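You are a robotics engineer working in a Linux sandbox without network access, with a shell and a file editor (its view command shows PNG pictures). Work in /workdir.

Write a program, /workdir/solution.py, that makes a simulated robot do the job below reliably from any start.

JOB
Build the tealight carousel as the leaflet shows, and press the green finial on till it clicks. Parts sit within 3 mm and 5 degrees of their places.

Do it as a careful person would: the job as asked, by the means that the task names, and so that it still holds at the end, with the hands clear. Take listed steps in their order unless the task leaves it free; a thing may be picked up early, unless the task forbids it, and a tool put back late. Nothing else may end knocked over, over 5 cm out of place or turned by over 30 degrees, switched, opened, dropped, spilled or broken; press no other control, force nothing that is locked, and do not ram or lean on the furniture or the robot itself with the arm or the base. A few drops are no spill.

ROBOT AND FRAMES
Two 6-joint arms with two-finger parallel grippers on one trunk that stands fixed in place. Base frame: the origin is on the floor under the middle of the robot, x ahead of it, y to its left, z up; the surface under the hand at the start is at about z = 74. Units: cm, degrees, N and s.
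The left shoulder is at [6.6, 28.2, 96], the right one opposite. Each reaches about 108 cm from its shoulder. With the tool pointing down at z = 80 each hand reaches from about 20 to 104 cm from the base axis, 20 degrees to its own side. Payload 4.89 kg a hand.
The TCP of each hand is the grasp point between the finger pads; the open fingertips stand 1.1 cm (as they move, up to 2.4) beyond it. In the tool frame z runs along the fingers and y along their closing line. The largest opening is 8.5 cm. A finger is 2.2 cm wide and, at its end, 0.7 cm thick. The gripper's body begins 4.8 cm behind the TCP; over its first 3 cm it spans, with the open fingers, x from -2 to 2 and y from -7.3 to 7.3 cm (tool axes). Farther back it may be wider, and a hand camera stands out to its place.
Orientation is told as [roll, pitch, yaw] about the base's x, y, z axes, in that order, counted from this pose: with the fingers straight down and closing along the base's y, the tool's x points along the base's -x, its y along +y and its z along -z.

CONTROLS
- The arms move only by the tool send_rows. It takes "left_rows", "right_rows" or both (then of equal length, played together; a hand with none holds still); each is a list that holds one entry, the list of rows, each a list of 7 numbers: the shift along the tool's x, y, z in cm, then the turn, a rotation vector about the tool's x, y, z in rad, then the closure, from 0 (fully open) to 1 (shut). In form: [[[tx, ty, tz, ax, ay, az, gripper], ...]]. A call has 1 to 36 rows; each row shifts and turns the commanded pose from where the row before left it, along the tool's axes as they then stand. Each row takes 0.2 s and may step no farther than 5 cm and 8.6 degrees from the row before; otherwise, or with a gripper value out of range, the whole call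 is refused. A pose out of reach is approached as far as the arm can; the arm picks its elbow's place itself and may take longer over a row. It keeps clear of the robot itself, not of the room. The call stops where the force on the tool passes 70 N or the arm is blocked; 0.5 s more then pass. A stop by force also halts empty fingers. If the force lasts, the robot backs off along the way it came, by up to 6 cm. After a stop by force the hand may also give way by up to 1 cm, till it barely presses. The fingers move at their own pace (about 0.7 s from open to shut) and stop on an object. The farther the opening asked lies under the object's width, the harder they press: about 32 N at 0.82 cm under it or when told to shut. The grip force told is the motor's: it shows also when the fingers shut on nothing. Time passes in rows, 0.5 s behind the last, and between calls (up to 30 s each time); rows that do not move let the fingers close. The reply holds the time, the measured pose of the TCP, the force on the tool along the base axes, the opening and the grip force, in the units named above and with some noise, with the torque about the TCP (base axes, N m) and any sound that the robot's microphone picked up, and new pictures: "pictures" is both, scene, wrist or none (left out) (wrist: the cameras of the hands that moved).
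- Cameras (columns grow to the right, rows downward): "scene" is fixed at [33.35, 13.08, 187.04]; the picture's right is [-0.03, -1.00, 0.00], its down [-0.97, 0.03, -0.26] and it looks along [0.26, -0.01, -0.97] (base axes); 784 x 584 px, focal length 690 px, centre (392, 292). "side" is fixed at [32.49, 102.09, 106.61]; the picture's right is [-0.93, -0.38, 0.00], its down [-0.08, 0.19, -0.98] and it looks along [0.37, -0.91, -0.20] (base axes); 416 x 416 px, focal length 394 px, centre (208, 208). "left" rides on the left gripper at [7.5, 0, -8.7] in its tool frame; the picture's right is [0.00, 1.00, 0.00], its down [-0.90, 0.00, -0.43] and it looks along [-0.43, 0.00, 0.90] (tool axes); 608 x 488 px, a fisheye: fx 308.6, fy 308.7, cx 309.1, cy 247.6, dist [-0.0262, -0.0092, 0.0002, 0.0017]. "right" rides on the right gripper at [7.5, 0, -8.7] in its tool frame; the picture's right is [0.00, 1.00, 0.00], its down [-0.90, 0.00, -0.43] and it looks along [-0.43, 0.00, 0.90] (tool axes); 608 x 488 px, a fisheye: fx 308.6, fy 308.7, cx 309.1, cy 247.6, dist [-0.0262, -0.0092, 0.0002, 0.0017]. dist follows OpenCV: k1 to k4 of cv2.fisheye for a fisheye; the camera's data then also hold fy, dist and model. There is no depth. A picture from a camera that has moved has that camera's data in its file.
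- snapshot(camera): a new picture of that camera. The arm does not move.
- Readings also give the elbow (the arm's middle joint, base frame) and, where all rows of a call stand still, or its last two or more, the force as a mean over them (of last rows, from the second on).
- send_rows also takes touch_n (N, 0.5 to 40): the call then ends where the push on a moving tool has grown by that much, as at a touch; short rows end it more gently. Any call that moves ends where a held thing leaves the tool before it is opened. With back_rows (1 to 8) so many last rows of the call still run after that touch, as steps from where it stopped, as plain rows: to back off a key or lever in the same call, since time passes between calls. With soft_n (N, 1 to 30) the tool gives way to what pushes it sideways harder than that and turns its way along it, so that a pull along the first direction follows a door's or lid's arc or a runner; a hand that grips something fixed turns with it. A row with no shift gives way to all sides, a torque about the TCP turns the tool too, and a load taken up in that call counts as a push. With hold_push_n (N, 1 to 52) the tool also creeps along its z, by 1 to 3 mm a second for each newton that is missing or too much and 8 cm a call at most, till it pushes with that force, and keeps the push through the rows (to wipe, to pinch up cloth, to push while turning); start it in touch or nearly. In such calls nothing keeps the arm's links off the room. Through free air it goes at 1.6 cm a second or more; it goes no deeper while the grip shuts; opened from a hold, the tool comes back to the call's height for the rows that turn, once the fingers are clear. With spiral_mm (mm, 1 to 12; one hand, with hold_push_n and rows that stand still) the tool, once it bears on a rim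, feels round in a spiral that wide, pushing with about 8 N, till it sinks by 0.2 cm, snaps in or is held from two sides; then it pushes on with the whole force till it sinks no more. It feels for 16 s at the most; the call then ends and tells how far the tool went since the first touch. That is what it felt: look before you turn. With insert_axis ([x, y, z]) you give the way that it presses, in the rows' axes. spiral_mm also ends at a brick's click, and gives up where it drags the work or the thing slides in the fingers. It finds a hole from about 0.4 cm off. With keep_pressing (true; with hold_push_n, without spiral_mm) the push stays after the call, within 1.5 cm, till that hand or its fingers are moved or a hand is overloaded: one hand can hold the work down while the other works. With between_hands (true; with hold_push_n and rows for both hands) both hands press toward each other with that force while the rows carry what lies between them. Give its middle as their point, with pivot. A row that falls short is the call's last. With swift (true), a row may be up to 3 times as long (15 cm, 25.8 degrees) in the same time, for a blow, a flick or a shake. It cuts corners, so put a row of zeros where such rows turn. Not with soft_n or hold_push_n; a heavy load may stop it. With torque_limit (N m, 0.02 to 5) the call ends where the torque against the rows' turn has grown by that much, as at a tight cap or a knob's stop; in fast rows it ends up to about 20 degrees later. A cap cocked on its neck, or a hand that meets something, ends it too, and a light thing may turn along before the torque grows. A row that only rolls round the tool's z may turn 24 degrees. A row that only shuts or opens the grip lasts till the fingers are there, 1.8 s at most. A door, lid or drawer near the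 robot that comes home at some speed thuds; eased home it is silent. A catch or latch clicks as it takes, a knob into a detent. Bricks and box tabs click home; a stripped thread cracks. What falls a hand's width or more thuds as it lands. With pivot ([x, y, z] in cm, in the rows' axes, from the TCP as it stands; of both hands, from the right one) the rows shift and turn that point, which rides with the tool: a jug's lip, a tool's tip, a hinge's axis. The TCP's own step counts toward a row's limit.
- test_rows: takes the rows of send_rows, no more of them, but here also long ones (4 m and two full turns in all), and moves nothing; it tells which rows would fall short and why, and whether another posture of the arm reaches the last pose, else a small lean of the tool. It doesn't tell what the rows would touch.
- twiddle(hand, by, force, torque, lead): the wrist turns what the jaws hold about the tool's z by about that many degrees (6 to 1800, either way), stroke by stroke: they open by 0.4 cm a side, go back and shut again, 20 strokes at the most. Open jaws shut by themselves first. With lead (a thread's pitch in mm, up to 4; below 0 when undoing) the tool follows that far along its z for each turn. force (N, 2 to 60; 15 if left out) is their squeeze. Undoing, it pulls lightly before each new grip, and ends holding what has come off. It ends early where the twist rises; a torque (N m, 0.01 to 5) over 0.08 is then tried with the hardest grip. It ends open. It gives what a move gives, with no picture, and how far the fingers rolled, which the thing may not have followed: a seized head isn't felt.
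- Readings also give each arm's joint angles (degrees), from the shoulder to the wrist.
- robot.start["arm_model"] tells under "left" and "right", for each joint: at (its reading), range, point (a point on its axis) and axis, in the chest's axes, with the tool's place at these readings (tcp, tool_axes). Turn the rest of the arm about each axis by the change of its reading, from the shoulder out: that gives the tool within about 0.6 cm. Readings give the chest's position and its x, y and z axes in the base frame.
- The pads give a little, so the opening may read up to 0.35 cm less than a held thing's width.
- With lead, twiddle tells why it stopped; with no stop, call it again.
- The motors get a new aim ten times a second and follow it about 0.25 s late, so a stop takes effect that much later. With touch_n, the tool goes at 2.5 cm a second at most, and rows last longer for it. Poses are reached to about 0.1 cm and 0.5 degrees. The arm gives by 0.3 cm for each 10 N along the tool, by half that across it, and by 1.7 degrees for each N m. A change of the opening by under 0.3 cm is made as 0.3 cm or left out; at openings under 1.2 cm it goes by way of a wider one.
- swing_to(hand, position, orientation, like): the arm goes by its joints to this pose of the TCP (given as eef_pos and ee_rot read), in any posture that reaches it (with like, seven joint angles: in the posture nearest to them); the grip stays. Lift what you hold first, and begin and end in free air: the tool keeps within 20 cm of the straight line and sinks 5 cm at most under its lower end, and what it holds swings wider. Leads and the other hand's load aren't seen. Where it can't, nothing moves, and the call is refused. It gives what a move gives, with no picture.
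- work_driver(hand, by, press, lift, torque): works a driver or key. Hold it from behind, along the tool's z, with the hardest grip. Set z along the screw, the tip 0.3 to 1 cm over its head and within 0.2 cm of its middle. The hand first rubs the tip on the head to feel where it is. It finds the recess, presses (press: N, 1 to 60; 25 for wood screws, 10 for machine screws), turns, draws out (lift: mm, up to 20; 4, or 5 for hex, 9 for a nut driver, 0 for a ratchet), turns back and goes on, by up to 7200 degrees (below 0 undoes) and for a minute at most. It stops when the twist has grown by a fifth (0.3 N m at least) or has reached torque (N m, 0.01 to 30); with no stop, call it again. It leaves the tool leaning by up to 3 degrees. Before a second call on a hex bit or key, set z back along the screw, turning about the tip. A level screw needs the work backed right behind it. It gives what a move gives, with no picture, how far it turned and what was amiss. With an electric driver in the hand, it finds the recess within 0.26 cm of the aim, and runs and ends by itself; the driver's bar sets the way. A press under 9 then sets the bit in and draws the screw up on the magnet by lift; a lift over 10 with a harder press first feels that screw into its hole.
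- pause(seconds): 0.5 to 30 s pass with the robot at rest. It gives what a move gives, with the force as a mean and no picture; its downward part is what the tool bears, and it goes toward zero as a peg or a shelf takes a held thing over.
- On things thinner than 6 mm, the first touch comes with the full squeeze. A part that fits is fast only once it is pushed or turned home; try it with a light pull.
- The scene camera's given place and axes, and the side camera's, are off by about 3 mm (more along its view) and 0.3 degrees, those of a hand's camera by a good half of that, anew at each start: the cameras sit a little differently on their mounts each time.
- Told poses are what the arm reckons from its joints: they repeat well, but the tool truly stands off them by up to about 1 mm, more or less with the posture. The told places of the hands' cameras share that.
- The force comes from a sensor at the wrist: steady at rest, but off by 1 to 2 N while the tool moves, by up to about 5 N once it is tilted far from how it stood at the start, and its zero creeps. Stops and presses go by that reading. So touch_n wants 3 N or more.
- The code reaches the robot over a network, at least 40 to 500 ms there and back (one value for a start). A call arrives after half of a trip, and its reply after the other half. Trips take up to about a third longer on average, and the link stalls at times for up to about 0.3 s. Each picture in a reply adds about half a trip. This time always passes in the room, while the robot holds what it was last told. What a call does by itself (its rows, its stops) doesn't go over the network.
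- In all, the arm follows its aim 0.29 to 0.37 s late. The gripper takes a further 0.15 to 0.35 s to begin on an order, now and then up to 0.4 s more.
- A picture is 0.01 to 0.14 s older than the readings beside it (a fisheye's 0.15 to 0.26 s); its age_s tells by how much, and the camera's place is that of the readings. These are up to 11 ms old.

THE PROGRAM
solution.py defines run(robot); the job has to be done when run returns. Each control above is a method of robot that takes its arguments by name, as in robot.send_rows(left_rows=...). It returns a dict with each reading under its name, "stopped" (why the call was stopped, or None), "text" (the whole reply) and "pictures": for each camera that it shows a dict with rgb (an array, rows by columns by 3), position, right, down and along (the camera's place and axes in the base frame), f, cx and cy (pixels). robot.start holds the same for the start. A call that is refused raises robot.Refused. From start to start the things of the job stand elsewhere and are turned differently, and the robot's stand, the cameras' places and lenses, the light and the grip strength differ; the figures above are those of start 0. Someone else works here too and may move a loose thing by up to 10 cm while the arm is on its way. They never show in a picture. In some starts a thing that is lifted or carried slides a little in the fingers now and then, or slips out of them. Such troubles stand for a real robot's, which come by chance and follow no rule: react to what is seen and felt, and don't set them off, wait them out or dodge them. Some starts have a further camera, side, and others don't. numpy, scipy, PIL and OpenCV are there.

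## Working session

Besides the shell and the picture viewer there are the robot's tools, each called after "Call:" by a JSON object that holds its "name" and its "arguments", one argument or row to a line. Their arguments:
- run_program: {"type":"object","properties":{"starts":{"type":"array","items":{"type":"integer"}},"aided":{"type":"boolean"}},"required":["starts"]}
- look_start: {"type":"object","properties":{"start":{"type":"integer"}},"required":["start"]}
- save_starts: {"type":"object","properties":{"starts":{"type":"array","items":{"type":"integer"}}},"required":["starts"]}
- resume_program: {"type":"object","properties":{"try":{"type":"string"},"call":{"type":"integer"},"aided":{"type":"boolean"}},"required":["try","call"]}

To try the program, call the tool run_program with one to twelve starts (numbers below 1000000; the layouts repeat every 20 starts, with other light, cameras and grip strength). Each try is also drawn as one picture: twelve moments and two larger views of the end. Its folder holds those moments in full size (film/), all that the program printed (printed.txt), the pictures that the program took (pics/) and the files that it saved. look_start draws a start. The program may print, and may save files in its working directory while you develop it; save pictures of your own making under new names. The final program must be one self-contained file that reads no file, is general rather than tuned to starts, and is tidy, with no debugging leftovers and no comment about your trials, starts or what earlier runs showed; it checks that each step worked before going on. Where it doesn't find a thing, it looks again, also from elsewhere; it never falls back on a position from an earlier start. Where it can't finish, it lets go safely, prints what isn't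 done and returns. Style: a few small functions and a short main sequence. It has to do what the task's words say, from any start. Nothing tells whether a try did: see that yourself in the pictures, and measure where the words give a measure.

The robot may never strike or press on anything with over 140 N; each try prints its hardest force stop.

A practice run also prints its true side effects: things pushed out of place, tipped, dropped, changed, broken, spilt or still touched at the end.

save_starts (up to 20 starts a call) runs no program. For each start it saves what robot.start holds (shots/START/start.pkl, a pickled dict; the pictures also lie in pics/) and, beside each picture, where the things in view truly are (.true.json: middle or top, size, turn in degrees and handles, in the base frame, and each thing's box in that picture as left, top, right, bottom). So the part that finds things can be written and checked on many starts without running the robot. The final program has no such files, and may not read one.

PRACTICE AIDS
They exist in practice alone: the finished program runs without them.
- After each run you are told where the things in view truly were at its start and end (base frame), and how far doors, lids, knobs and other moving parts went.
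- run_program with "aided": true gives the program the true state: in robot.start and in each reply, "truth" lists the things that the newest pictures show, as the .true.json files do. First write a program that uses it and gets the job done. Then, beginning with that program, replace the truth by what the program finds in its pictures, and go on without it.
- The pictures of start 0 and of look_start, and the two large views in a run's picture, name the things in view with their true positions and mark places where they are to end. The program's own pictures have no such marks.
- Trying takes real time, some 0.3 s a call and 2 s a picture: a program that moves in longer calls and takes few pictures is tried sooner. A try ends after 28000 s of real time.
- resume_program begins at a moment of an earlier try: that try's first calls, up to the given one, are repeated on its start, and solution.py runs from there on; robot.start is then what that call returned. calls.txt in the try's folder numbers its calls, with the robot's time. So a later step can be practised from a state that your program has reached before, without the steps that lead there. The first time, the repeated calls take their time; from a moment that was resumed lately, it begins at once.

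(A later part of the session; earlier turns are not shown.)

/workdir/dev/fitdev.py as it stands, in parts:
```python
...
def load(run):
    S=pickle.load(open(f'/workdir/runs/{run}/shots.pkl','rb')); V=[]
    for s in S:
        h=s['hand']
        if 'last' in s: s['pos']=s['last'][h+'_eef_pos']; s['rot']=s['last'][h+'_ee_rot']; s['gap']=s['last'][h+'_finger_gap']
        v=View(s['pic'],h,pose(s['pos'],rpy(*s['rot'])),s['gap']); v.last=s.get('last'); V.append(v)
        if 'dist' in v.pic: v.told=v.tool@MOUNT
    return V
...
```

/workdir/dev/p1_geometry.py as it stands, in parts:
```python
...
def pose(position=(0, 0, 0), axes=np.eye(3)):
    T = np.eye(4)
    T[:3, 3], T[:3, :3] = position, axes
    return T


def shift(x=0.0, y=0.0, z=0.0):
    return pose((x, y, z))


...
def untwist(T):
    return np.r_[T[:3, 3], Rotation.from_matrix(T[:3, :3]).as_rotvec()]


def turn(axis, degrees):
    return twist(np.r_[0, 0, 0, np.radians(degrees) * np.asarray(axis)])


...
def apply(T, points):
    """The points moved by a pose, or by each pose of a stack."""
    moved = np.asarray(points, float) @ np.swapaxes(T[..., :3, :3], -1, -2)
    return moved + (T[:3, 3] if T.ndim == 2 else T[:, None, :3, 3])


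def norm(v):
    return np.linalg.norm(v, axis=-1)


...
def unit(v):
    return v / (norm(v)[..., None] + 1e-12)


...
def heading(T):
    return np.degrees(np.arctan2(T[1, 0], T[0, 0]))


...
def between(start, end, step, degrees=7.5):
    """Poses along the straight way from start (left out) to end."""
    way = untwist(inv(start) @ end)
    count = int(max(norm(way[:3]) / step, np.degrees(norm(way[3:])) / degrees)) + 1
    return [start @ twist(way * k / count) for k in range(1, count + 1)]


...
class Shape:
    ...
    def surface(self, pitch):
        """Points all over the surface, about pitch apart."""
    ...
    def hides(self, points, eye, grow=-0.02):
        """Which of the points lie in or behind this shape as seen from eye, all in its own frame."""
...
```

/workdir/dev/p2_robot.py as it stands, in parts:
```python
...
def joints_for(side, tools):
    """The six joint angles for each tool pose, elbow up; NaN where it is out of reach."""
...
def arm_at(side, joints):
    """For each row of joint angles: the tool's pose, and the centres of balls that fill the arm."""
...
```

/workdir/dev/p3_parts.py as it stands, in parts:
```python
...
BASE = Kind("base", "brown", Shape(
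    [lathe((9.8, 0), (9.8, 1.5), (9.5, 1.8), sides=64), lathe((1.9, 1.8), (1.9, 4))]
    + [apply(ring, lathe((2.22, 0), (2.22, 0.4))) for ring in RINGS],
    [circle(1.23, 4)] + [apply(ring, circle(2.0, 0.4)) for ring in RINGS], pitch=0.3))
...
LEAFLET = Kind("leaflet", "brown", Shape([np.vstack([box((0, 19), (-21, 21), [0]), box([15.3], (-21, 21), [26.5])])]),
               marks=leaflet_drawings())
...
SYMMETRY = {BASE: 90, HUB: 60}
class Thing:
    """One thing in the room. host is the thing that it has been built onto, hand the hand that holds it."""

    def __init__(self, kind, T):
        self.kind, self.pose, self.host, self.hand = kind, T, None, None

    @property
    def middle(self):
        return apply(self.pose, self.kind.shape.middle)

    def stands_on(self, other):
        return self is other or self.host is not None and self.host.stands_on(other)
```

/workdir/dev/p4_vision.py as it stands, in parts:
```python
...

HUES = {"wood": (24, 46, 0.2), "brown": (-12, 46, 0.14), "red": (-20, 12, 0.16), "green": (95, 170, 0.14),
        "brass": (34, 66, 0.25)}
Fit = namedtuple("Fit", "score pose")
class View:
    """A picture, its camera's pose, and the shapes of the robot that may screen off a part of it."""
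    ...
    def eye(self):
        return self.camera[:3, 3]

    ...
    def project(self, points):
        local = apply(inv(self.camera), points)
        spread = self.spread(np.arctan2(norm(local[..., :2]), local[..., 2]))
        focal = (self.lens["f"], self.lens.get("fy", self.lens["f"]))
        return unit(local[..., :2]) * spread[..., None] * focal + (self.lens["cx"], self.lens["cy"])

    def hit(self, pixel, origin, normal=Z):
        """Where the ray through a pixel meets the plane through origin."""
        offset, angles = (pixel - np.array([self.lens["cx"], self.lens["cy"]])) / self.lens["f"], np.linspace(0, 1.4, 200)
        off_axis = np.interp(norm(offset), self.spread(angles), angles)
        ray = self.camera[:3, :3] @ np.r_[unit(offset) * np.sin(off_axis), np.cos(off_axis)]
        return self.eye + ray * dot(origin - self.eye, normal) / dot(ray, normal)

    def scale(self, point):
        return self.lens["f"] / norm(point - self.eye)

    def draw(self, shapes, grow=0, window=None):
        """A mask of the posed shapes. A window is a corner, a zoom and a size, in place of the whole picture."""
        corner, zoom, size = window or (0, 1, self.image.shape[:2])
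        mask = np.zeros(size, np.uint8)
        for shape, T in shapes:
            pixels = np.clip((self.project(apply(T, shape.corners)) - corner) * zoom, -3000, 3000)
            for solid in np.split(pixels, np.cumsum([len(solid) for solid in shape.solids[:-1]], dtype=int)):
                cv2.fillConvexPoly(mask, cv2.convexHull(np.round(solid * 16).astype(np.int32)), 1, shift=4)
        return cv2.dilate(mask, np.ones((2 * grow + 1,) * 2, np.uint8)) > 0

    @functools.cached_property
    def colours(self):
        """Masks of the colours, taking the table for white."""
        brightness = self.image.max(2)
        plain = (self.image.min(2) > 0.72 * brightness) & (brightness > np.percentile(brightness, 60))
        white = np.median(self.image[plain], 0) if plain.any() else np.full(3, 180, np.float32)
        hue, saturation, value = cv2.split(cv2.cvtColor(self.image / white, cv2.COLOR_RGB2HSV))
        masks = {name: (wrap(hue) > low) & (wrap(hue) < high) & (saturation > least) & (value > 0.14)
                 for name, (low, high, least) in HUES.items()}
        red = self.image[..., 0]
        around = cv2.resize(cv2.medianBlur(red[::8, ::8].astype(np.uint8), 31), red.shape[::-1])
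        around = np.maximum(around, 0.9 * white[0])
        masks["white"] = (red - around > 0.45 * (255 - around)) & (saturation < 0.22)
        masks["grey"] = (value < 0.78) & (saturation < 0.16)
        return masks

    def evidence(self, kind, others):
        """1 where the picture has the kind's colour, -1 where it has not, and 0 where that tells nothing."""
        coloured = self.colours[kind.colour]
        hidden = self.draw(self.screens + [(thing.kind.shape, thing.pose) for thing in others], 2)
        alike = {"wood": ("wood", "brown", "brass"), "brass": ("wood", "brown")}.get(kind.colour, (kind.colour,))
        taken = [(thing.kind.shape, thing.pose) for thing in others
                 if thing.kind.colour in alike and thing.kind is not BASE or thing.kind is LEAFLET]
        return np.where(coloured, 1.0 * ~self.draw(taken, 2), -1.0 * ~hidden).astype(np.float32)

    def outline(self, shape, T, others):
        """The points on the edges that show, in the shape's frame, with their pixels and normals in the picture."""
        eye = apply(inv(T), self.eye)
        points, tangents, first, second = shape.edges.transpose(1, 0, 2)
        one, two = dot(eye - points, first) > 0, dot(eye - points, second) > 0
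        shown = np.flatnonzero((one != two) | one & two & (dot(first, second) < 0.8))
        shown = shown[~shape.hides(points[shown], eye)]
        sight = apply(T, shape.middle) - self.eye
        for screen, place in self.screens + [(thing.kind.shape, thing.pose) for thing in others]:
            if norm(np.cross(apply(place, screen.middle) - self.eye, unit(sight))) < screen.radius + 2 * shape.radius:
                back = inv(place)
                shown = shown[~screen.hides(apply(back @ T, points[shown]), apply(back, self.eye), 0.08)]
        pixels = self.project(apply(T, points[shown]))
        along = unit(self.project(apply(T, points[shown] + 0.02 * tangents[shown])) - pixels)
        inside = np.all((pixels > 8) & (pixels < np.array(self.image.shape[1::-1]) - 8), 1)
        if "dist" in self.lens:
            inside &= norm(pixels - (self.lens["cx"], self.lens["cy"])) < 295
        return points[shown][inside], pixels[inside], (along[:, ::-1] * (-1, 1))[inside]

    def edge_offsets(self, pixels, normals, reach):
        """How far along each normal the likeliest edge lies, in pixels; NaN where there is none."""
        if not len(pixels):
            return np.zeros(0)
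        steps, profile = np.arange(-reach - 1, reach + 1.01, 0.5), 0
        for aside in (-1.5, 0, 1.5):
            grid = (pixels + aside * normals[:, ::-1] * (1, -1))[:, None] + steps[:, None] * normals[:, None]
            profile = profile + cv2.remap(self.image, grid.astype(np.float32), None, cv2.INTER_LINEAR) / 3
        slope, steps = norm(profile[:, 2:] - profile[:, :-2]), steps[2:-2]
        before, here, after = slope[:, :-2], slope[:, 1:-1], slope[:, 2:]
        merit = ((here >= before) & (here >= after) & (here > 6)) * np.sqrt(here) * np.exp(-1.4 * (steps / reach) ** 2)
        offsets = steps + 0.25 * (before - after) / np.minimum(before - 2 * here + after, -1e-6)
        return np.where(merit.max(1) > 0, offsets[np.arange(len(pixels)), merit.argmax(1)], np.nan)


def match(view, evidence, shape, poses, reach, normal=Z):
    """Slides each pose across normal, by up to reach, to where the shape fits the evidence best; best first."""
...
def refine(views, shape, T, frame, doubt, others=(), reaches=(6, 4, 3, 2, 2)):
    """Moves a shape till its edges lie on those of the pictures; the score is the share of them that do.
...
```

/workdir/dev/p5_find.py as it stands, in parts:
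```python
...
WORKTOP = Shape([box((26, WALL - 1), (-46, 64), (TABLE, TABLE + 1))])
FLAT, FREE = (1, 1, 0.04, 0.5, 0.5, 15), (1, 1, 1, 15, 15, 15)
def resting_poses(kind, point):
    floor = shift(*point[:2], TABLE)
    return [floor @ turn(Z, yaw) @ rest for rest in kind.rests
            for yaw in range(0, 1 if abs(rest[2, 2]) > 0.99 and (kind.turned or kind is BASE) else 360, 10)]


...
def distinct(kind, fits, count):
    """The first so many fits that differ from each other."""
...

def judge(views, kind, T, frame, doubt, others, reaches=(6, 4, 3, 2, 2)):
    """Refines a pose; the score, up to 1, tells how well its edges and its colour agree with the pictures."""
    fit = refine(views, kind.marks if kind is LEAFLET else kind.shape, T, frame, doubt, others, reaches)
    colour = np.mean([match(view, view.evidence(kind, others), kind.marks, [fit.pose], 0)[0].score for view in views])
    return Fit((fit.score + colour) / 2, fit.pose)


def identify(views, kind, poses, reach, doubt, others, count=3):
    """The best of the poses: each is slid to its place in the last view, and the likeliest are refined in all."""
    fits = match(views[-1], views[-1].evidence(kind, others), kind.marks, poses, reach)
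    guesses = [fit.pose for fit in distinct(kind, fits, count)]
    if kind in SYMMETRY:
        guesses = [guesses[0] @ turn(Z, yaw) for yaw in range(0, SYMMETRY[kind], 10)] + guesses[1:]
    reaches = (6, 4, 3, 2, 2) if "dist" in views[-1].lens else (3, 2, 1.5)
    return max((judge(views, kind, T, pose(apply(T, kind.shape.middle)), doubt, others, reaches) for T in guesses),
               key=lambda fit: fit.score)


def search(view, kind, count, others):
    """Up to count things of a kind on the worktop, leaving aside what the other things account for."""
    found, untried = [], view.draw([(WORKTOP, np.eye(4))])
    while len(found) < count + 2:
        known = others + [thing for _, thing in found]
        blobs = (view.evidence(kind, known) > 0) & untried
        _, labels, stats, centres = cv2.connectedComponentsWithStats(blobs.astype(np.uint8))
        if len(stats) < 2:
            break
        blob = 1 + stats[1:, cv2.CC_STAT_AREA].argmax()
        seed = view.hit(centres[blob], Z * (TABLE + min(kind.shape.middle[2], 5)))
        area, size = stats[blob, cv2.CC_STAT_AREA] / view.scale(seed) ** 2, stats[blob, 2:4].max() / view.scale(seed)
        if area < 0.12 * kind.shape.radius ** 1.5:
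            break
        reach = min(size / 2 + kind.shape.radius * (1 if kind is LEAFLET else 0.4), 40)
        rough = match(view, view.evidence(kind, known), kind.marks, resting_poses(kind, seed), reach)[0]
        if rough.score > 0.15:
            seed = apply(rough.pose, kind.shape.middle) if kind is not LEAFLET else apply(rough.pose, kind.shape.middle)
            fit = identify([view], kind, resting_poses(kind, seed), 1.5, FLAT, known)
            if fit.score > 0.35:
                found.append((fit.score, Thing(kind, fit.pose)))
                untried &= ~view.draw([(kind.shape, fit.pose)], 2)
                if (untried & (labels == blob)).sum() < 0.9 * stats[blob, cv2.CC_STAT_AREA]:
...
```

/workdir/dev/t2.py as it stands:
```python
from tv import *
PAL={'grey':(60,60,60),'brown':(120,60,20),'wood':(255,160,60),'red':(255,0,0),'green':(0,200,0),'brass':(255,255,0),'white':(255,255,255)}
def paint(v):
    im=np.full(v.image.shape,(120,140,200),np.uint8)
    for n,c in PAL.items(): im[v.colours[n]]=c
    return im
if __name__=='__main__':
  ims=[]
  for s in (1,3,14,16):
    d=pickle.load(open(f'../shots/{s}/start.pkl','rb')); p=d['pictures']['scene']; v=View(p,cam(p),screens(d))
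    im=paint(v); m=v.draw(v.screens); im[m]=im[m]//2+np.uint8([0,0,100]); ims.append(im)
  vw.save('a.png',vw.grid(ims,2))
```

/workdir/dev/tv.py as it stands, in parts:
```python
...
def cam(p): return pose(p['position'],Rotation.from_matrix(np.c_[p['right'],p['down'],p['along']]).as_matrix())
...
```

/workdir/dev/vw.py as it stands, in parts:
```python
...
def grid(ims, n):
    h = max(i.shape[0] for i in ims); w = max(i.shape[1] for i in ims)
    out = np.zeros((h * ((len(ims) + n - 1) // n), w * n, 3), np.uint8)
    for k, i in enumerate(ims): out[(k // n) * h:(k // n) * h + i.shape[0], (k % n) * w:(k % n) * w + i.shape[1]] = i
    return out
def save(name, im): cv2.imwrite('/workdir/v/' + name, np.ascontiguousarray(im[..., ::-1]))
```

View /workdir/v/a.png

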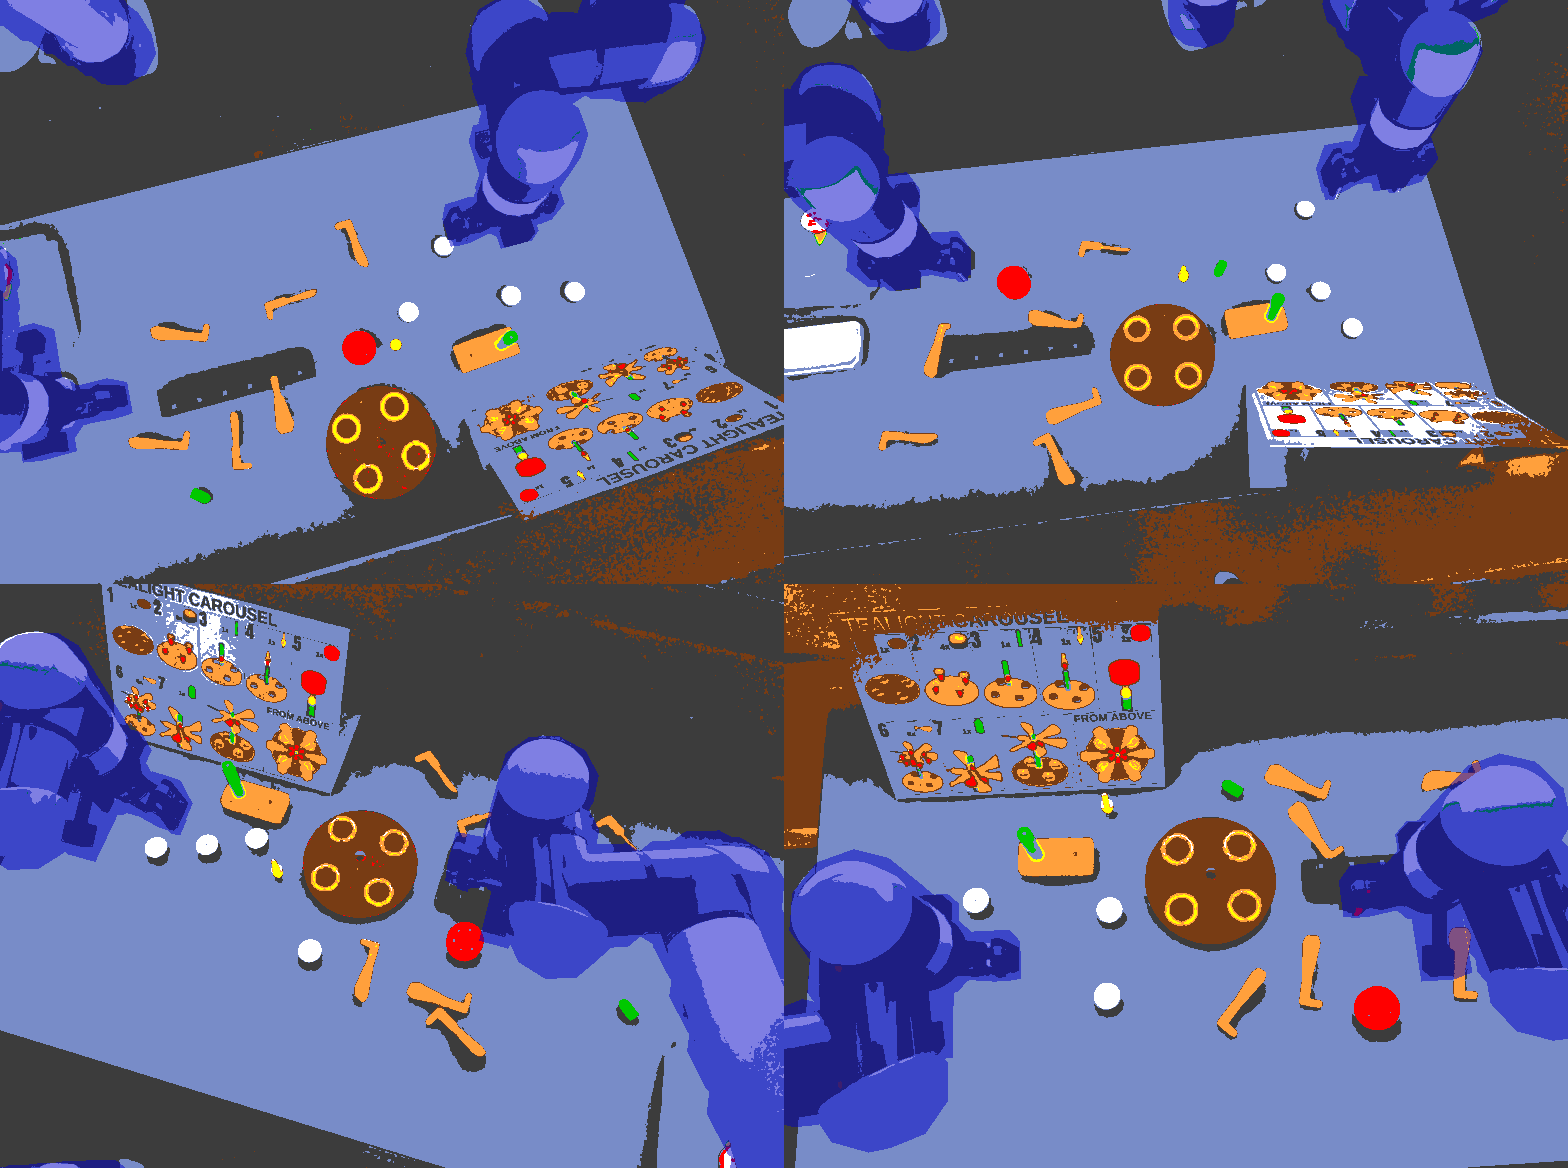

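```bash
cd /workdir/dev; cat > p6_hand.py <<'EOF'
from p5_find import *


# ---------------------------------------------------------------- the hands

class Trouble(Exception):
    """A step that did not work, and is to be tried again from a new look."""


class Hand:
    """One arm. aim is the pose last asked for, tool the pose last read, grip the held thing's pose in the tool."""

    def __init__(self, robot, name):
        self.robot, self.name, self.side = robot, name, SIDES[name]
        self.held, self.grip, self.opening = None, None, OPEN
        self.camera, self.calibrations = CAMERA, []
        self.read(robot.start)
        self.aim = self.tool

    def read(self, reply):
        axes = Rotation.from_euler("xyz", reply[self.name + "_ee_rot"], degrees=True).as_matrix()
        self.tool = pose(reply[self.name + "_eef_pos"], axes) @ DOWN
        self.joints = np.delete(reply[self.name + "_joint angles"], 2)
        self.gap, self.reply = reply[self.name + "_finger_gap"], reply
        if self.held:
            self.held.pose = self.tool @ self.grip

    def follow(self, poses, pictures="none", **options):
        """Takes the tool through the poses, a row for each; False if it was stopped on the way."""
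        closure = float(np.clip(1 - self.opening / OPEN, 0, 1))
        for first in range(0, len(poses), 36):
            way = [self.aim] + list(poses[first:first + 36])
            rows = [[*map(float, untwist(inv(a) @ b)), closure] for a, b in zip(way, way[1:])]
            self.read(self.robot.send_rows(**{self.name + "_rows": [rows]}, pictures=pictures, **options))
            self.aim = way[-1]
            if self.reply["stopped"]:
                self.aim = self.tool
                return False
        return True

    def line(self, goal, step, **options):
        return self.follow(between(self.aim, goal, step), **options)
EOF
cat > ../solution.py <<'EOF'
import sys; sys.path.insert(0, '/workdir/dev')
from p6_hand import *
import pickle
np.set_printoptions(precision=3,suppress=True,linewidth=200)
def jmove(h,T):
    a=joints_for(h.side,h.aim)[0]; b=joints_for(h.side,T)[0]; n=int(np.abs(a-b).max()/2.5)+2
    return h.follow(list(arm_at(h.side,np.linspace(a,b,n)[1:])[0]))
def run(robot):
    L,R=Hand(robot,'left'),Hand(robot,'right')
    for h in (L,R):
        h.line(shift(z=6)@h.aim,4); jmove(h,shift(33,58*h.side,106)@DOWN)
    pickle.dump((robot.snapshot(camera='scene')['pictures']['scene'],{k:v for k,v in R.reply.items() if k!='pictures'}),open('scene.pkl','wb'))
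    def show(t,h): print(t,h.reply['clock'],untwist(inv(h.aim)@h.tool)*[1,1,1,57.3,57.3,57.3],h.reply['stopped'])
    show('park',L); show('park',R)
    if robot.start['left_eef_pos'][0]!=62.3: return
    def swing(h,T):
        r=robot.swing_to(hand=h.name,position=[float(x) for x in T[:3,3]],orientation=[float(x) for x in Rotation.from_matrix((T@DOWN)[:3,:3]).as_euler('xyz',degrees=True)],like=[float(x) for x in np.insert(h.joints,2,0)])
        h.read(r); h.aim=T; show('swing',h); return r
    for k in range(3):
        T=shift(45+3*k,20-2*k,100)@turn(Z,20*k)@turn(X,-10*k)@DOWN
        jmove(L,T); show('move',L); r=swing(L,T); L.follow([T]*2); show('still',L)
        for d in ((.06,0,0),(0,.12,0),(.2,.1,0)):
            T=shift(*d)@T; L.follow([T]); show('nudge',L); swing(L,T)
    print(r['text'][:300])
    for half,dx in ((45,5.9),(30,5.9),(60,5.9),(45,0)):
        A=shift(45,0,100)@turn(X,-half)@DOWN; B=shift(45+dx,0,100)@turn(X,half)@DOWN
        if dx==0: A=A@turn(Z,90)
        jmove(L,A@shift(z=-12)); jmove(R,B@shift(z=-12))
        L.line(A@shift(z=-3.5),2); show('L',L)
        L.opening=1; R.opening=2.5
        print(robot.test_rows(right_rows=[[[0,0,1,0,0,0,.7]]*(12 if dx else 9)])['text'][:300])
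        R.line(B@shift(z=-2 if dx else -4),2,touch_n=5); show(f'R {half} {dx}',R); print(R.reply['text'][:120])
        L.line(A@shift(z=-12),4); R.line(B@shift(z=-12),4)
EOF
```

```text
(no output)
```

Call:
{"name": "run_program", "arguments": {
  "starts": [0]
}}

```text
start 0: the program ran to its end; ended at 120 s after 60 calls; force stops 0; side effects: none; picture: runs/006_start0/film.png
truly, at the start (base frame, cm): carousel base middle [63.8, 7.8, 76.0], turned -86.0 degrees; tealight middle [40.6, 22.2, 75.1], turned -24.0 degrees; tealight middle [68.1, 24.7, 75.1], turned 98.0 degrees; tealight middle [80.8, 14.9, 75.1], turned 24.0 degrees; tealight middle [47.6, 10.2, 75.1], turned 122.0 degrees; green mast middle [59.7, 36.8, 80.3], turned 74.0 degrees; brass spindle middle [60.2, 23.4, 77.5], turned -126.0 degrees; red hub middle [37.9, 13.5, 75.3], turned -176.0 degrees; wooden vane middle [55.9, -9.3, 75.1], turned 3.0 degrees; wooden vane middle [83.3, -6.9, 75.1], turned -20.0 degrees; wooden vane middle [84.3, -19.7, 75.1], turned -119.0 degrees; wooden vane middle [35.5, -2.3, 75.1], turned -13.0 degrees; wooden vane middle [46.1, -20.5, 75.1], turned -114.0 degrees; wooden vane middle [48.6, -32.6, 75.1], turned 111.0 degrees; green finial middle [52.1, -17.1, 74.9], turned -34.0 degrees; vane holder middle [65.5, -19.1, 75.4], turned -87.0 degrees
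truly, at the end (base frame, cm): carousel base middle [63.8, 7.8, 76.0], turned -86.0 degrees; tealight middle [40.6, 22.2, 75.1], turned -24.0 degrees; tealight middle [68.1, 24.7, 75.1], turned 98.0 degrees; tealight middle [80.8, 14.9, 75.1], turned 24.0 degrees; tealight middle [47.6, 10.2, 75.1], turned 122.0 degrees; green mast middle [59.7, 36.8, 80.3], turned 74.0 degrees; brass spindle middle [60.2, 23.4, 77.5], turned -126.0 degrees; red hub middle [37.9, 13.5, 75.3], turned -176.0 degrees; wooden vane middle [55.9, -9.3, 75.1], turned 3.0 degrees; wooden vane middle [83.3, -6.9, 75.1], turned -20.0 degrees; wooden vane middle [84.3, -19.7, 75.1], turned -119.0 degrees; wooden vane middle [35.5, -2.3, 75.1], turned -13.0 degrees; wooden vane middle [46.1, -20.5, 75.1], turned -114.0 degrees; wooden vane middle [48.6, -32.6, 75.1], turned 111.0 degrees; green finial middle [52.1, -17.1, 74.9], turned -34.0 degrees; vane holder middle [65.5, -19.1, 75.4], turned -87.0 degrees
.   0.   0.   0.  ] None
swing 28.7 [0.01 0.02 0.   0.   0.   0.  ] None
move 31.2 [ 0.015  0.045 -0.018 -0.1   -0.197  0.035] None
swing 32.2 [ 0.02   0.06  -0.011 -0.1   -0.18   0.133] None
still 33.4 [ 0.024  0.05  -0.009 -0.1   -0.18   0.133] None
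nudge 34.5 [-0.01   0.031  0.015 -0.1   -0.18   0.133] None
swing 35.5 [-0.01   0.029  0.005 -0.1   -0.18   0.133] None
nudge 36.5 [-0.019 -0.005  0.011 -0.1   -0.18   0.133] None
swing 37.5 [-0.015 -0.014  0.013 -0.1   -0.18   0.133] None
nudge 38.6 [-0.019 -0.005  0.011 -0.1   -0.18   0.133] None
swing 39.6 [-0.009 -0.003  0.001 -0.1   -0.18   0.133] None
move 42.2 [ 0.037 -0.063  0.002 -0.    -0.222 -0.026] None
swing 43.2 [ 0.024 -0.052 -0.013  0.    -0.188  0.068] None
still 44.5 [ 0.031 -0.059 -0.01   0.    -0.188  0.068] None
nudge 45.5 [ 0.07  -0.016 -0.026  0.    -0.188  0.068] None
swing 46.6 [ 0.077 -0.023 -0.023  0.    -0.188  0.068] None
nudge 47.6 [ 0.069 -0.022 -0.002  0.    -0.188  0.068] None
swing 48.6 [ 0.069 -0.022 -0.002  0.    -0.188  0.068] None
nudge 49.7 [-0.01   0.027 -0.052  0.    -0.188  0.068] None
swing 50.8 [ 0.004  0.023 -0.061  0.    -0.188  0.068] None
clock: 43.2
left_eef_pos: [51.01, 15.95, 100.03]
left_ee_rot: [-20.0, -0.2, 40.0]
left_force: [-1.0, -1.2, -0.7]
left_wrist_torque: [0.11, -0.15, 0.05]
left_finger_gap: 8.53
left_finger_force: 0.1
left_joint angles: [8.9, -2.8, 0.0, 120.7, 133.4, 77.2, 50.6]
left_elbow: [3.8, 41.59, 138.39]
right_ee
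L 62.9 [ 0.07   0.     0.021 -0.2   -0.071  0.071] None
every row is in reach
R 45 5.9 68.0 [-0.09   0.014  0.048  0.     0.141  0.   ] None
clock: 68.0
left_eef_pos: [44.95, 2.49, 102.48]
left_ee_rot: [-44.9, -0.1, 0.0]
left_force: [-1.0, -1.3, -2.0]
left_wris
L 77.1 [ 0.03   0.03  -0.028  0.    -0.037  0.137] None
every row is in reach
R 30 5.9 82.2 [-0.1    0.061  0.014 -0.     0.087  0.05 ] None
clock: 82.2
left_eef_pos: [44.98, 1.81, 103.05]
left_ee_rot: [-30.1, -0.1, -0.1]
left_force: [-0.5, -1.3, -1.2]
left_wri
L 93.7 [ 0.03  -0.026  0.044 -0.2    0.1   -0.173] None
every row is in reach
R 60 5.9 98.8 [-0.08   0.065  0.092 -0.     0.037 -0.137] None
clock: 98.8
left_eef_pos: [44.97, 3.0, 101.75]
left_ee_rot: [-59.9, 0.2, 0.0]
left_force: [-1.3, -1.7, -3.2]
left_wrist_
L 112.6 [-0.028 -0.1    0.063 -0.     0.1   -0.   ] None
every row is in reach
R 45 0 116.9 [-0.14   0.042  0.068  0.1   -0.283  0.   ] None
clock: 116.9
left_eef_pos: [44.92, 2.44, 102.46]
left_ee_rot: [0.0, -45.0, -89.9]
left_force: [-0.6, -1.6, -2.6]
left_wr
```

```bash
cd /workdir/dev
python3 - <<'EOF'
s=open('p4_vision.py').read()
a=s.index('    def evidence(self'); b=s.index('    def edge_offsets')
s=s[:a]+'''    @functools.cached_property
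    def screened(self):
        return self.draw(self.screens, 2)

    def evidence(self, kind, others):
        """1 where the picture has the kind's colour, -1 where it has not, and between where that tells little."""
        alike = [thing for thing in others if thing.kind.colour == kind.colour or thing.kind is LEAFLET
                 or kind.colour == "brass" and thing.kind.colour in ("wood", "brown")]
        coloured = self.colours[kind.colour] & ~self.draw([thing.figure for thing in alike], 2)
        doubtful = self.screened | self.draw([thing.figure for thing in others], 2)
        return np.where(coloured, 1, np.where(doubtful, -0.4, -1)).astype(np.float32)

    def shown(self, shape, T, points, others):
        """The indices of those points of a posed shape that the picture shows."""
        pixels = self.project(apply(T, points))
        inside = np.all((pixels > 8) & (pixels < np.array(self.image.shape[1::-1]) - 8), 1)
        if "dist" in self.lens:
            inside &= norm(pixels - (self.lens["cx"], self.lens["cy"])) < 295
        shown = np.flatnonzero(inside & ~shape.hides(points, apply(inv(T), self.eye)))
        screens = self.screens + [thing.figure for thing in others]
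        if screens:
            sight = unit(apply(T, shape.middle) - self.eye)
            aside = norm(np.cross([apply(place, screen.middle) - self.eye for screen, place in screens], sight))
            for (screen, place), distance in zip(screens, aside):
                if distance < screen.radius + 1.5 * shape.radius:
                    back = inv(place)
                    shown = shown[~screen.hides(apply(back @ T, points[shown]), apply(back, self.eye), 0.08)]
        return shown

    def outline(self, shape, T, others):
        """The points on the edges that show, in the shape's frame, with their pixels and normals in the picture."""
        points, _, first, second = shape.edges.transpose(1, 0, 2)
        sight = apply(inv(T), self.eye) - points
        one, two = dot(sight, first) > 0, dot(sight, second) > 0
        edges = shape.edges[(one != two) | one & two & (dot(first, second) < 0.8)]
        edges = edges[self.shown(shape, T, edges[:, 0], others)]
        pixels = self.project(apply(T, edges[:, 0]))
        along = unit(self.project(apply(T, edges[:, 0] + 0.02 * edges[:, 1])) - pixels)
        return edges[:, 0], pixels, along[:, ::-1] * (-1, 1)

    def tint(self, kind, T, others):
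        """For each point of a thing that should show, whether it has the right colour."""
        points = kind.marks.surface(kind.marks.radius / 12)
        pixels = self.project(apply(T, points[self.shown(kind.marks, T, points, others)])).round().astype(int)
        return self.colours[kind.colour][pixels[:, 1], pixels[:, 0]]

'''+s[b:]
s=s.replace('''masks["grey"] = (value < 0.78) & (saturation < 0.16)''','''masks["grey"] = (value < 0.85) & (saturation < 0.25) & (saturation > 0.02) & (np.abs(hue - 230) < 50)''')
s=s.replace('"brown": (-12, 46, 0.14)','"brown": (-12, 46, 0.17)')
open('p4_vision.py','w').write(s)
s=open('p3_parts.py').read()
s=s.replace('''    @property
    def middle(self):''','''    @property
    def figure(self):
        return self.kind.shape, self.pose

    @property
    def middle(self):''')
open('p3_parts.py','w').write(s)
s=open('p5_find.py').read()
a=s.index('def judge')
s=s[:a]+'''def judge(views, kind, T, frame, doubt, others, reaches=(6, 4, 3, 2, 2)):
    """Refines a pose; the score, up to 1, tells how well its edges and its colour agree with the pictures."""
    fit = refine(views, kind.marks if kind is LEAFLET else kind.shape, T, frame, doubt, others, reaches)
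    tints = np.concatenate([view.tint(kind, fit.pose, others) for view in views])
    return Fit((fit.score + tints.sum() / max(len(tints), 20)) / 2, fit.pose)


def identify(views, kind, poses, reach, doubt, others, count=3):
    """The best of the poses: each is slid to its place in the last view, and the likeliest are refined in all."""
    evidence = views[-1].evidence(kind, others)
    guesses = [fit.pose for fit in distinct(kind, match(views[-1], evidence, kind.marks, poses, reach), count)]
    if kind in SYMMETRY:
        guesses = [guesses[0] @ turn(Z, yaw) for yaw in range(0, SYMMETRY[kind], 10)] + guesses[1:]
    reaches = (6, 4, 3, 2, 2) if "dist" in views[-1].lens or kind.shape.radius > 12 else (3, 2, 1.5)
    fits = [judge(views, kind, T, pose(apply(T, kind.shape.middle)), doubt, others, reaches) for T in guesses]
    outlines = [match(views[-1], evidence, kind.marks, [fit.pose], 0)[0].score for fit in fits]
    return max((Fit(0.7 * fit.score + 0.3 * outline, fit.pose) for fit, outline in zip(fits, outlines)),
               key=lambda fit: fit.score)


def search(view, kind, count, others):
    """Up to count things of a kind on the worktop, leaving aside what the other things account for."""
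    found, untried, known = [], view.draw([(WORKTOP, np.eye(4))]) & ~view.screened, list(others)
    evidence = view.evidence(kind, known)
    while sum(fit.score > 0.75 for fit in found) < count:
        _, labels, stats, centres = cv2.connectedComponentsWithStats(((evidence > 0) & untried).astype(np.uint8))
        if len(stats) < 2:
            break
        blob = 1 + stats[1:, cv2.CC_STAT_AREA].argmax()
        seed = view.hit(centres[blob], Z * (TABLE + min(kind.shape.middle[2], 5)))
        if stats[blob, cv2.CC_STAT_AREA] / view.scale(seed) ** 2 < 0.12 * kind.shape.radius ** 1.5:
            break
        reach = stats[blob, 2:4].max() / view.scale(seed) / 2 + kind.shape.radius * (1 if kind is LEAFLET else 0.4)
        while reach > 1.5:
            rough = match(view, evidence, kind.marks, resting_poses(kind, seed), min(reach, 40))[0]
            seed, reach = apply(rough.pose, kind.shape.middle), reach / 5
        fit = identify([view], kind, resting_poses(kind, seed), 1.5, FLAT, known) if rough.score > 0.2 else rough
        fresh = fit.score > 0.45 and view.draw([(kind.shape, fit.pose)])[labels == blob].mean() > 0.1
        if fresh:
            found.append(fit)
            known.append(Thing(kind, fit.pose))
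            evidence = view.evidence(kind, known)
        untried &= ~view.draw([(kind.shape, fit.pose)], 2) if fresh else labels != blob
    search.log=[round(f.score,2) for f in found]
    return [Thing(kind, fit.pose) for fit in sorted(found, key=lambda fit: -fit.score)[:count]]
'''
open('p5_find.py','w').write(s)
EOF
sed -i 's/^ORDER=.*/ORDER=[(BASE,1),(LEAFLET,1),(BLOCK,1),(HOLDER,1),(MAST,1),(HUB,1),(FINIAL,1),(TEALIGHT,4),(VANE,6),(SPINDLE,1)]/' tv.py
(python3 tv.py $(seq 0 9) > /tmp/a.txt &  python3 tv.py $(seq 10 19) > /tmp/b.txt; wait); cat /tmp/a.txt /tmp/b.txt
```

```text
0: base[.89] leaf[] bloc[.8] hold[.81] mast[]e[None] hub[.93] fini[.83] teal[.9 .91 .93 .93] vane[.9 .9 .91 .84 .87 .52 .81] spin[.7] 7.6
1: base[.96] leaf[] bloc[.86] hold[.78] mast[.49] hub[.95] fini[.88] teal[.85 .85 .85 .82] vane[.9 .88 .53 .55 .81 .9 .5 .86 .47 .49]e[.6 9.9 .2 .5 .3 .4] spin[.89] 12.9
2: base[.93] leaf[] bloc[.87] hold[.78] mast[.46] hub[.94] fini[.89] teal[.92 .92 .93]e[.8 11.2 .7 .8] vane[.89 .77 .87 .86 .87 .5 .56 .83] spin[.64] 6.0
3: base[.91] leaf[] bloc[.83] hold[.88] mast[.67] hub[.95] fini[.89] teal[.75 .64 .67 .69 .61 .72 .87 .85 .86 .68 .85] vane[.93 .91 .89 .76 .88 .82] spin[.78] 7.2
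4: base[.95] leaf[] bloc[.88] hold[.88] mast[.48] hub[.93] fini[.87] teal[.94 .9 .92 .82] vane[.9 .91 .92 .92 .91 .51 .58 .87] spin[.84] 7.5
5: base[.91] leaf[.75] bloc[.81] hold[.82] mast[.5] hub[.95] fini[.8] teal[.91 .91 .92 .83] vane[.83 .87 .87 .9 .85 .84] spin[.76] 4.8
6: base[.94] leaf[] bloc[.83] hold[.87] mast[.61] hub[.94] fini[.91] teal[.65 .67 .62 .86 .87 .86 .86] vane[.9 .9 .88 .91 .47 .85 .54 .85] spin[.9] 5.9
7: base[.91] leaf[] bloc[.8] hold[.86] mast[.55 .49]e[36.7] hub[.93] fini[.53]e[39.3] teal[.92 .88 .86 .81] vane[.89 .88 .89 .83 .87 .86] spin[.73] 6.6
8: base[.88] leaf[.46] bloc[.82] hold[.46 .51] mast[.46] hub[.96] fini[.82] teal[.87 .88 .9 .9] vane[.82 .89 .8 .79 .7]e[.3 .3 .4 15.0 .2 .3] spin[.83] 7.0
9: base[.91] leaf[] bloc[.82] hold[.88] mast[.62 .58] hub[.95] fini[.87] teal[.85 .84 .84 .83] vane[.9 .92 .85 .88 .47 .87 .83] spin[.88] 7.6
10: base[.89] leaf[.74] bloc[.82] hold[.47] mast[.51] hub[.95] fini[.85] teal[.9 .92 .91 .9] vane[.91 .84 .85 .86]e[11.0 .2 .4 15.5 .7 .4] spin[.68] 5.6
11: base[.92] leaf[.46] bloc[.81] hold[.62] mast[.49] hub[.83] fini[.78] teal[.86 .84 .78 .78] vane[.91 .87 .9 .89 .89 .58 .56 .51 .52 .68] spin[.74] 7.6
12: base[.93] leaf[]e[None] bloc[.85] hold[.78] mast[.59 .48] hub[.93] fini[.84] teal[.68 .68 .9 .93 .89 .87] vane[.89 .92 .88 .86 .84 .88] spin[]e[None] 5.9
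13: base[.96] leaf[] bloc[.86] hold[.67]e[3.2] mast[.48 .51] hub[.6]e[2.4] fini[.86] teal[.96 .9 .88 .73] vane[.56 .92 .83 .9 .53 .85 .85 .91] spin[.86] 7.5
14: base[.89] leaf[.67] bloc[.83] hold[.47 .63] mast[.58] hub[.95] fini[.88] teal[.93 .95 .92 .91] vane[.85 .85 .82 .74 .73]e[.8 .7 .7 .6 6.3 .6] spin[.69] 7.0
15: base[.87] leaf[.68] bloc[.72] hold[.81] mast[]e[None] hub[.96] fini[.82] teal[.89 .91 .87 .8] vane[.85 .85 .83 .79 .62]e[1.1 1.0 1.4 1.0 .9 23.8] spin[.67] 5.8
16: base[.9] leaf[] bloc[.84] hold[.62] mast[.55] hub[.95] fini[.79] teal[.85 .92 .93]e[8.6 .3 .3 .3] vane[.88 .86 .89 .81 .48 .64 .54 .51 .49]e[.3 8.5 .8 .3 .3 .3] spin[.63] 12.5
17: base[.9]e[1.6] leaf[.72] bloc[.86] hold[.78]e[1.3] mast[.53]e[6.3] hub[.95]e[1.4] fini[.88]e[1.3] teal[.92 .92 .91 .93]e[2.0 1.7 1.6 1.9] vane[.9 .85 .84 .88 .83 .75]e[1.2 1.3 1.2 1.2 1.4 1.3] spin[.81]e[1.6] 6.5
18: base[.9] leaf[] bloc[.78] hold[.81] mast[.52]e[1.3] hub[.95] fini[.83] teal[.82 .82 .82 .82] vane[.88 .89 .89 .51 .53 .82 .49 .56 .88 .82] spin[.88] 8.0
19: base[.94] leaf[] bloc[.87] hold[.84] mast[.64 .5]e[41.3] hub[.96] fini[.77]e[42.4] teal[.69 .85 .87 .83 .86] vane[.91 .89 .91 .86 .61 .54 .54 .9 .59 .67 .53 .59 .51 .55]e[.9 .9 .9 .8 .8 12.4] spin[.73] 12.2
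```

```bash
cd /workdir/dev; cat > t3.py <<'EOF'
from tv import *
from t2 import paint
ims=[]
for s in (0,1,7,15,17,19):
    d=pickle.load(open(f'../shots/{s}/start.pkl','rb')); p=d['pictures']['scene']; v=View(p,cam(p),screens(d))
    t=[t for t in json.load(open(f'../shots/{s}/pics/000_scene.true.json'))['things'] if 'mast' in t['name']][0]
    c=np.array(t['centre']); q=v.project(c).astype(int)
    im=cv2.imread(f'../v/s{s}.png')[...,::-1]
    ims.append(cv2.resize(cv2.getRectSubPix(np.ascontiguousarray(im),(160,160),(2.*q[0],2.*q[1])),None,fx=1.75,fy=1.75))
    ims.append(cv2.resize(cv2.getRectSubPix(paint(v),(80,80),(1.*q[0],1.*q[1])),None,fx=3.5,fy=3.5,interpolation=0))
vw.save('a.png',vw.grid(ims,6))
for s in (1,16):
    d=pickle.load(open(f'../shots/{s}/start.pkl','rb')); p=d['pictures']['scene']; v=View(p,cam(p),screens(d))
    k=search(v,BASE,1,[]); ev=v.evidence(LEAFLET,k)
    for seed in ([88,40,80],[85,30,80]):
        f=match(v,ev,LEAFLET.marks,resting_poses(LEAFLET,seed),20)[:2]; print([(round(x.score,2),x.pose[:3,3],heading(x.pose).round()) for x in f])
EOF
python3 t3.py
```

```text
[(0.42, array([82.16, 35.  , 74.  ]), np.float64(0.0)), (0.17, array([81.54, 34.06, 74.  ]), np.float64(10.0))]
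[(0.4, array([81.93, 34.69, 74.  ]), np.float64(0.0)), (0.2, array([81.28, 33.75, 74.  ]), np.float64(10.0))]
[(0.51, array([88.87, 30.42, 74.  ]), np.float64(0.0)), (0.36, array([107.31,  38.34,  74.  ]), np.float64(170.0))]
[(0.51, array([88.67, 30.62, 74.  ]), np.float64(0.0)), (0.39, array([107.19,  37.92,  74.  ]), np.float64(170.0))]
```

View /workdir/v/a.png

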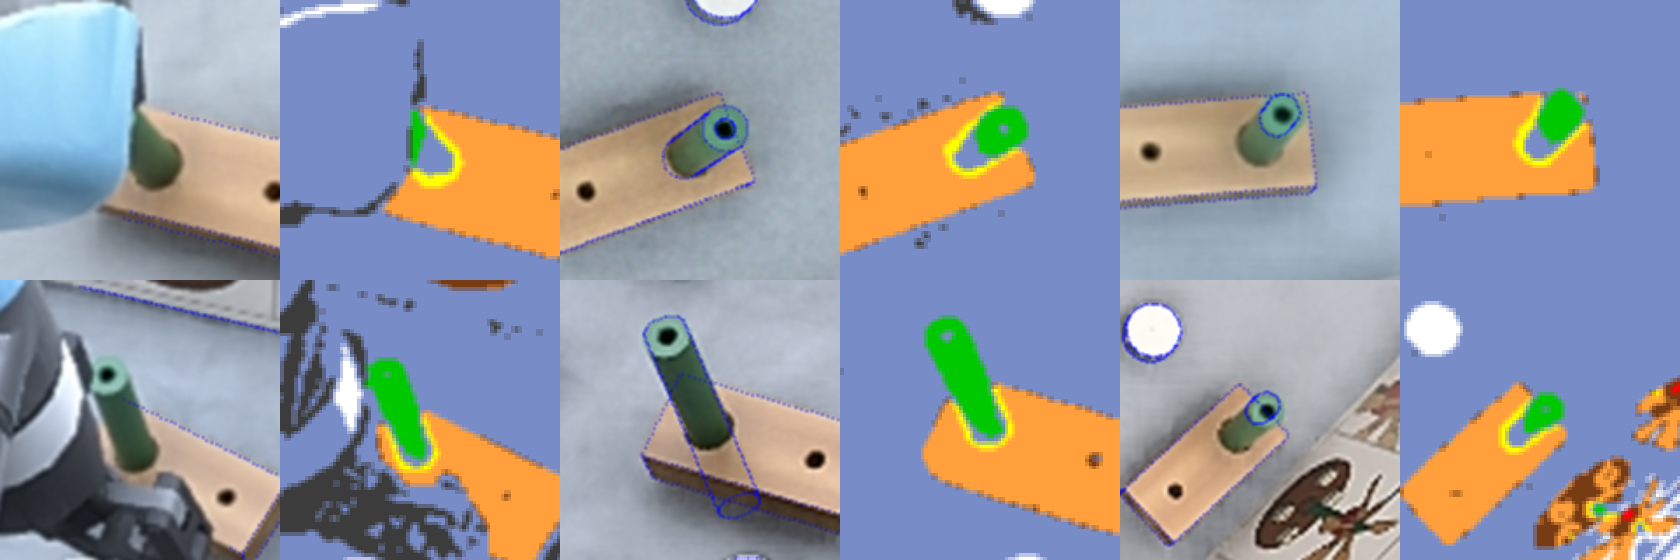

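```bash
cd /workdir/dev; python3 - <<'EOF'
s=open('p4_vision.py').read()
s=s.replace('"green": (95, 170, 0.14)','"green": (64, 170, 0.14)').replace('"brass": (34, 66, 0.25)','"brass": (34, 62, 0.25)')
open('p4_vision.py','w').write(s)
EOF
cat > t3.py <<'EOF'
from tv import *
import p5_find
m0=p5_find.match; j0=p5_find.judge
def m(*a,**k):
    f=m0(*a,**k); print('  match',round(a[4],1),round(f[0].score,2),f[0].pose[:2,3],heading(f[0].pose).round()); return f
def j(*a,**k):
    f=j0(*a,**k); print('  judge',round(f.score,2),f.pose[:2,3],heading(f.pose).round(), a[0][0].tint(LEAFLET,f.pose,[]).mean().round(2)); return f
for s in (1,16):
    d=pickle.load(open(f'../shots/{s}/start.pkl','rb')); p=d['pictures']['scene']; v=View(p,cam(p),screens(d))
    p5_find.match=m0; p5_find.judge=j0
    k=search(v,BASE,1,[])
    p5_find.match=m; p5_find.judge=j; print(s)
    search(v,LEAFLET,1,k)
EOF
python3 t3.py | head -40
```

```text
1
  match 32.7 0.27 [82.54 35.15] 0.0
  match 6.5 0.42 [82.5  34.98] 0.0
  match 1.5 0.08 [99.1 37.2] -170.0
  judge 0.3 [99.09 37.03] -169.0 0.2
  judge 0.28 [84.69 34.96] -10.0 0.19
  judge 0.27 [84.81 33.25] 20.0 0.2
  match 0 0.06 [99.09 37.03] -169.0
  match 0 0.02 [84.69 34.96] -10.0
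  match 0 -0.04 [84.81 33.25] 20.0
  match 32.1 0.38 [82.26 34.17] 0.0
  match 6.4 0.41 [82.43 34.8 ] 0.0
  match 1.5 0.08 [99.04 37.01] -170.0
  judge 0.3 [98.94 36.78] -170.0 0.22
  judge 0.33 [83.97 33.87] 0.0 0.27
  judge 0.28 [86.37 32.02] 30.0 0.23
  match 0 0.07 [98.94 36.78] -170.0
  match 0 0.04 [83.97 33.87] 0.0
  match 0 -0.04 [86.37 32.02] 30.0
  match 31.5 0.38 [81.73 34.73] 0.0
  match 6.3 0.41 [82.67 35.08] 0.0
  match 1.5 0.09 [99.06 36.5 ] -170.0
  judge 0.29 [98.91 36.62] -170.0 0.21
  judge 0.27 [84.74 35.31] -10.0 0.17
  judge 0.26 [84.78 33.34] 20.0 0.18
  match 0 0.07 [98.91 36.62] -170.0
  match 0 0.03 [84.74 35.31] -10.0
  match 0 -0.03 [84.78 33.34] 20.0
  match 29.6 0.08 [94.16 22.08] 180.0
  match 5.9 0.11 [87.51 17.67] 140.0
  match 31.1 0.41 [82.04 34.68] 0.0
  match 6.2 0.42 [82.21 35.31] 0.0
  match 1.5 0.13 [83.7  34.59] 0.0
  judge 0.4 [83.52 34.78] -1.0 0.4
  judge 0.3 [98.87 37.89] -170.0 0.23
  judge 0.29 [86.07 32.23] 31.0 0.25
  match 0 0.21 [83.52 34.78] -1.0
  match 0 0.07 [98.87 37.89] -170.0
  match 0 -0.07 [86.07 32.23] 31.0
  match 31.8 0.03 [72.32  3.25] 160.0
```

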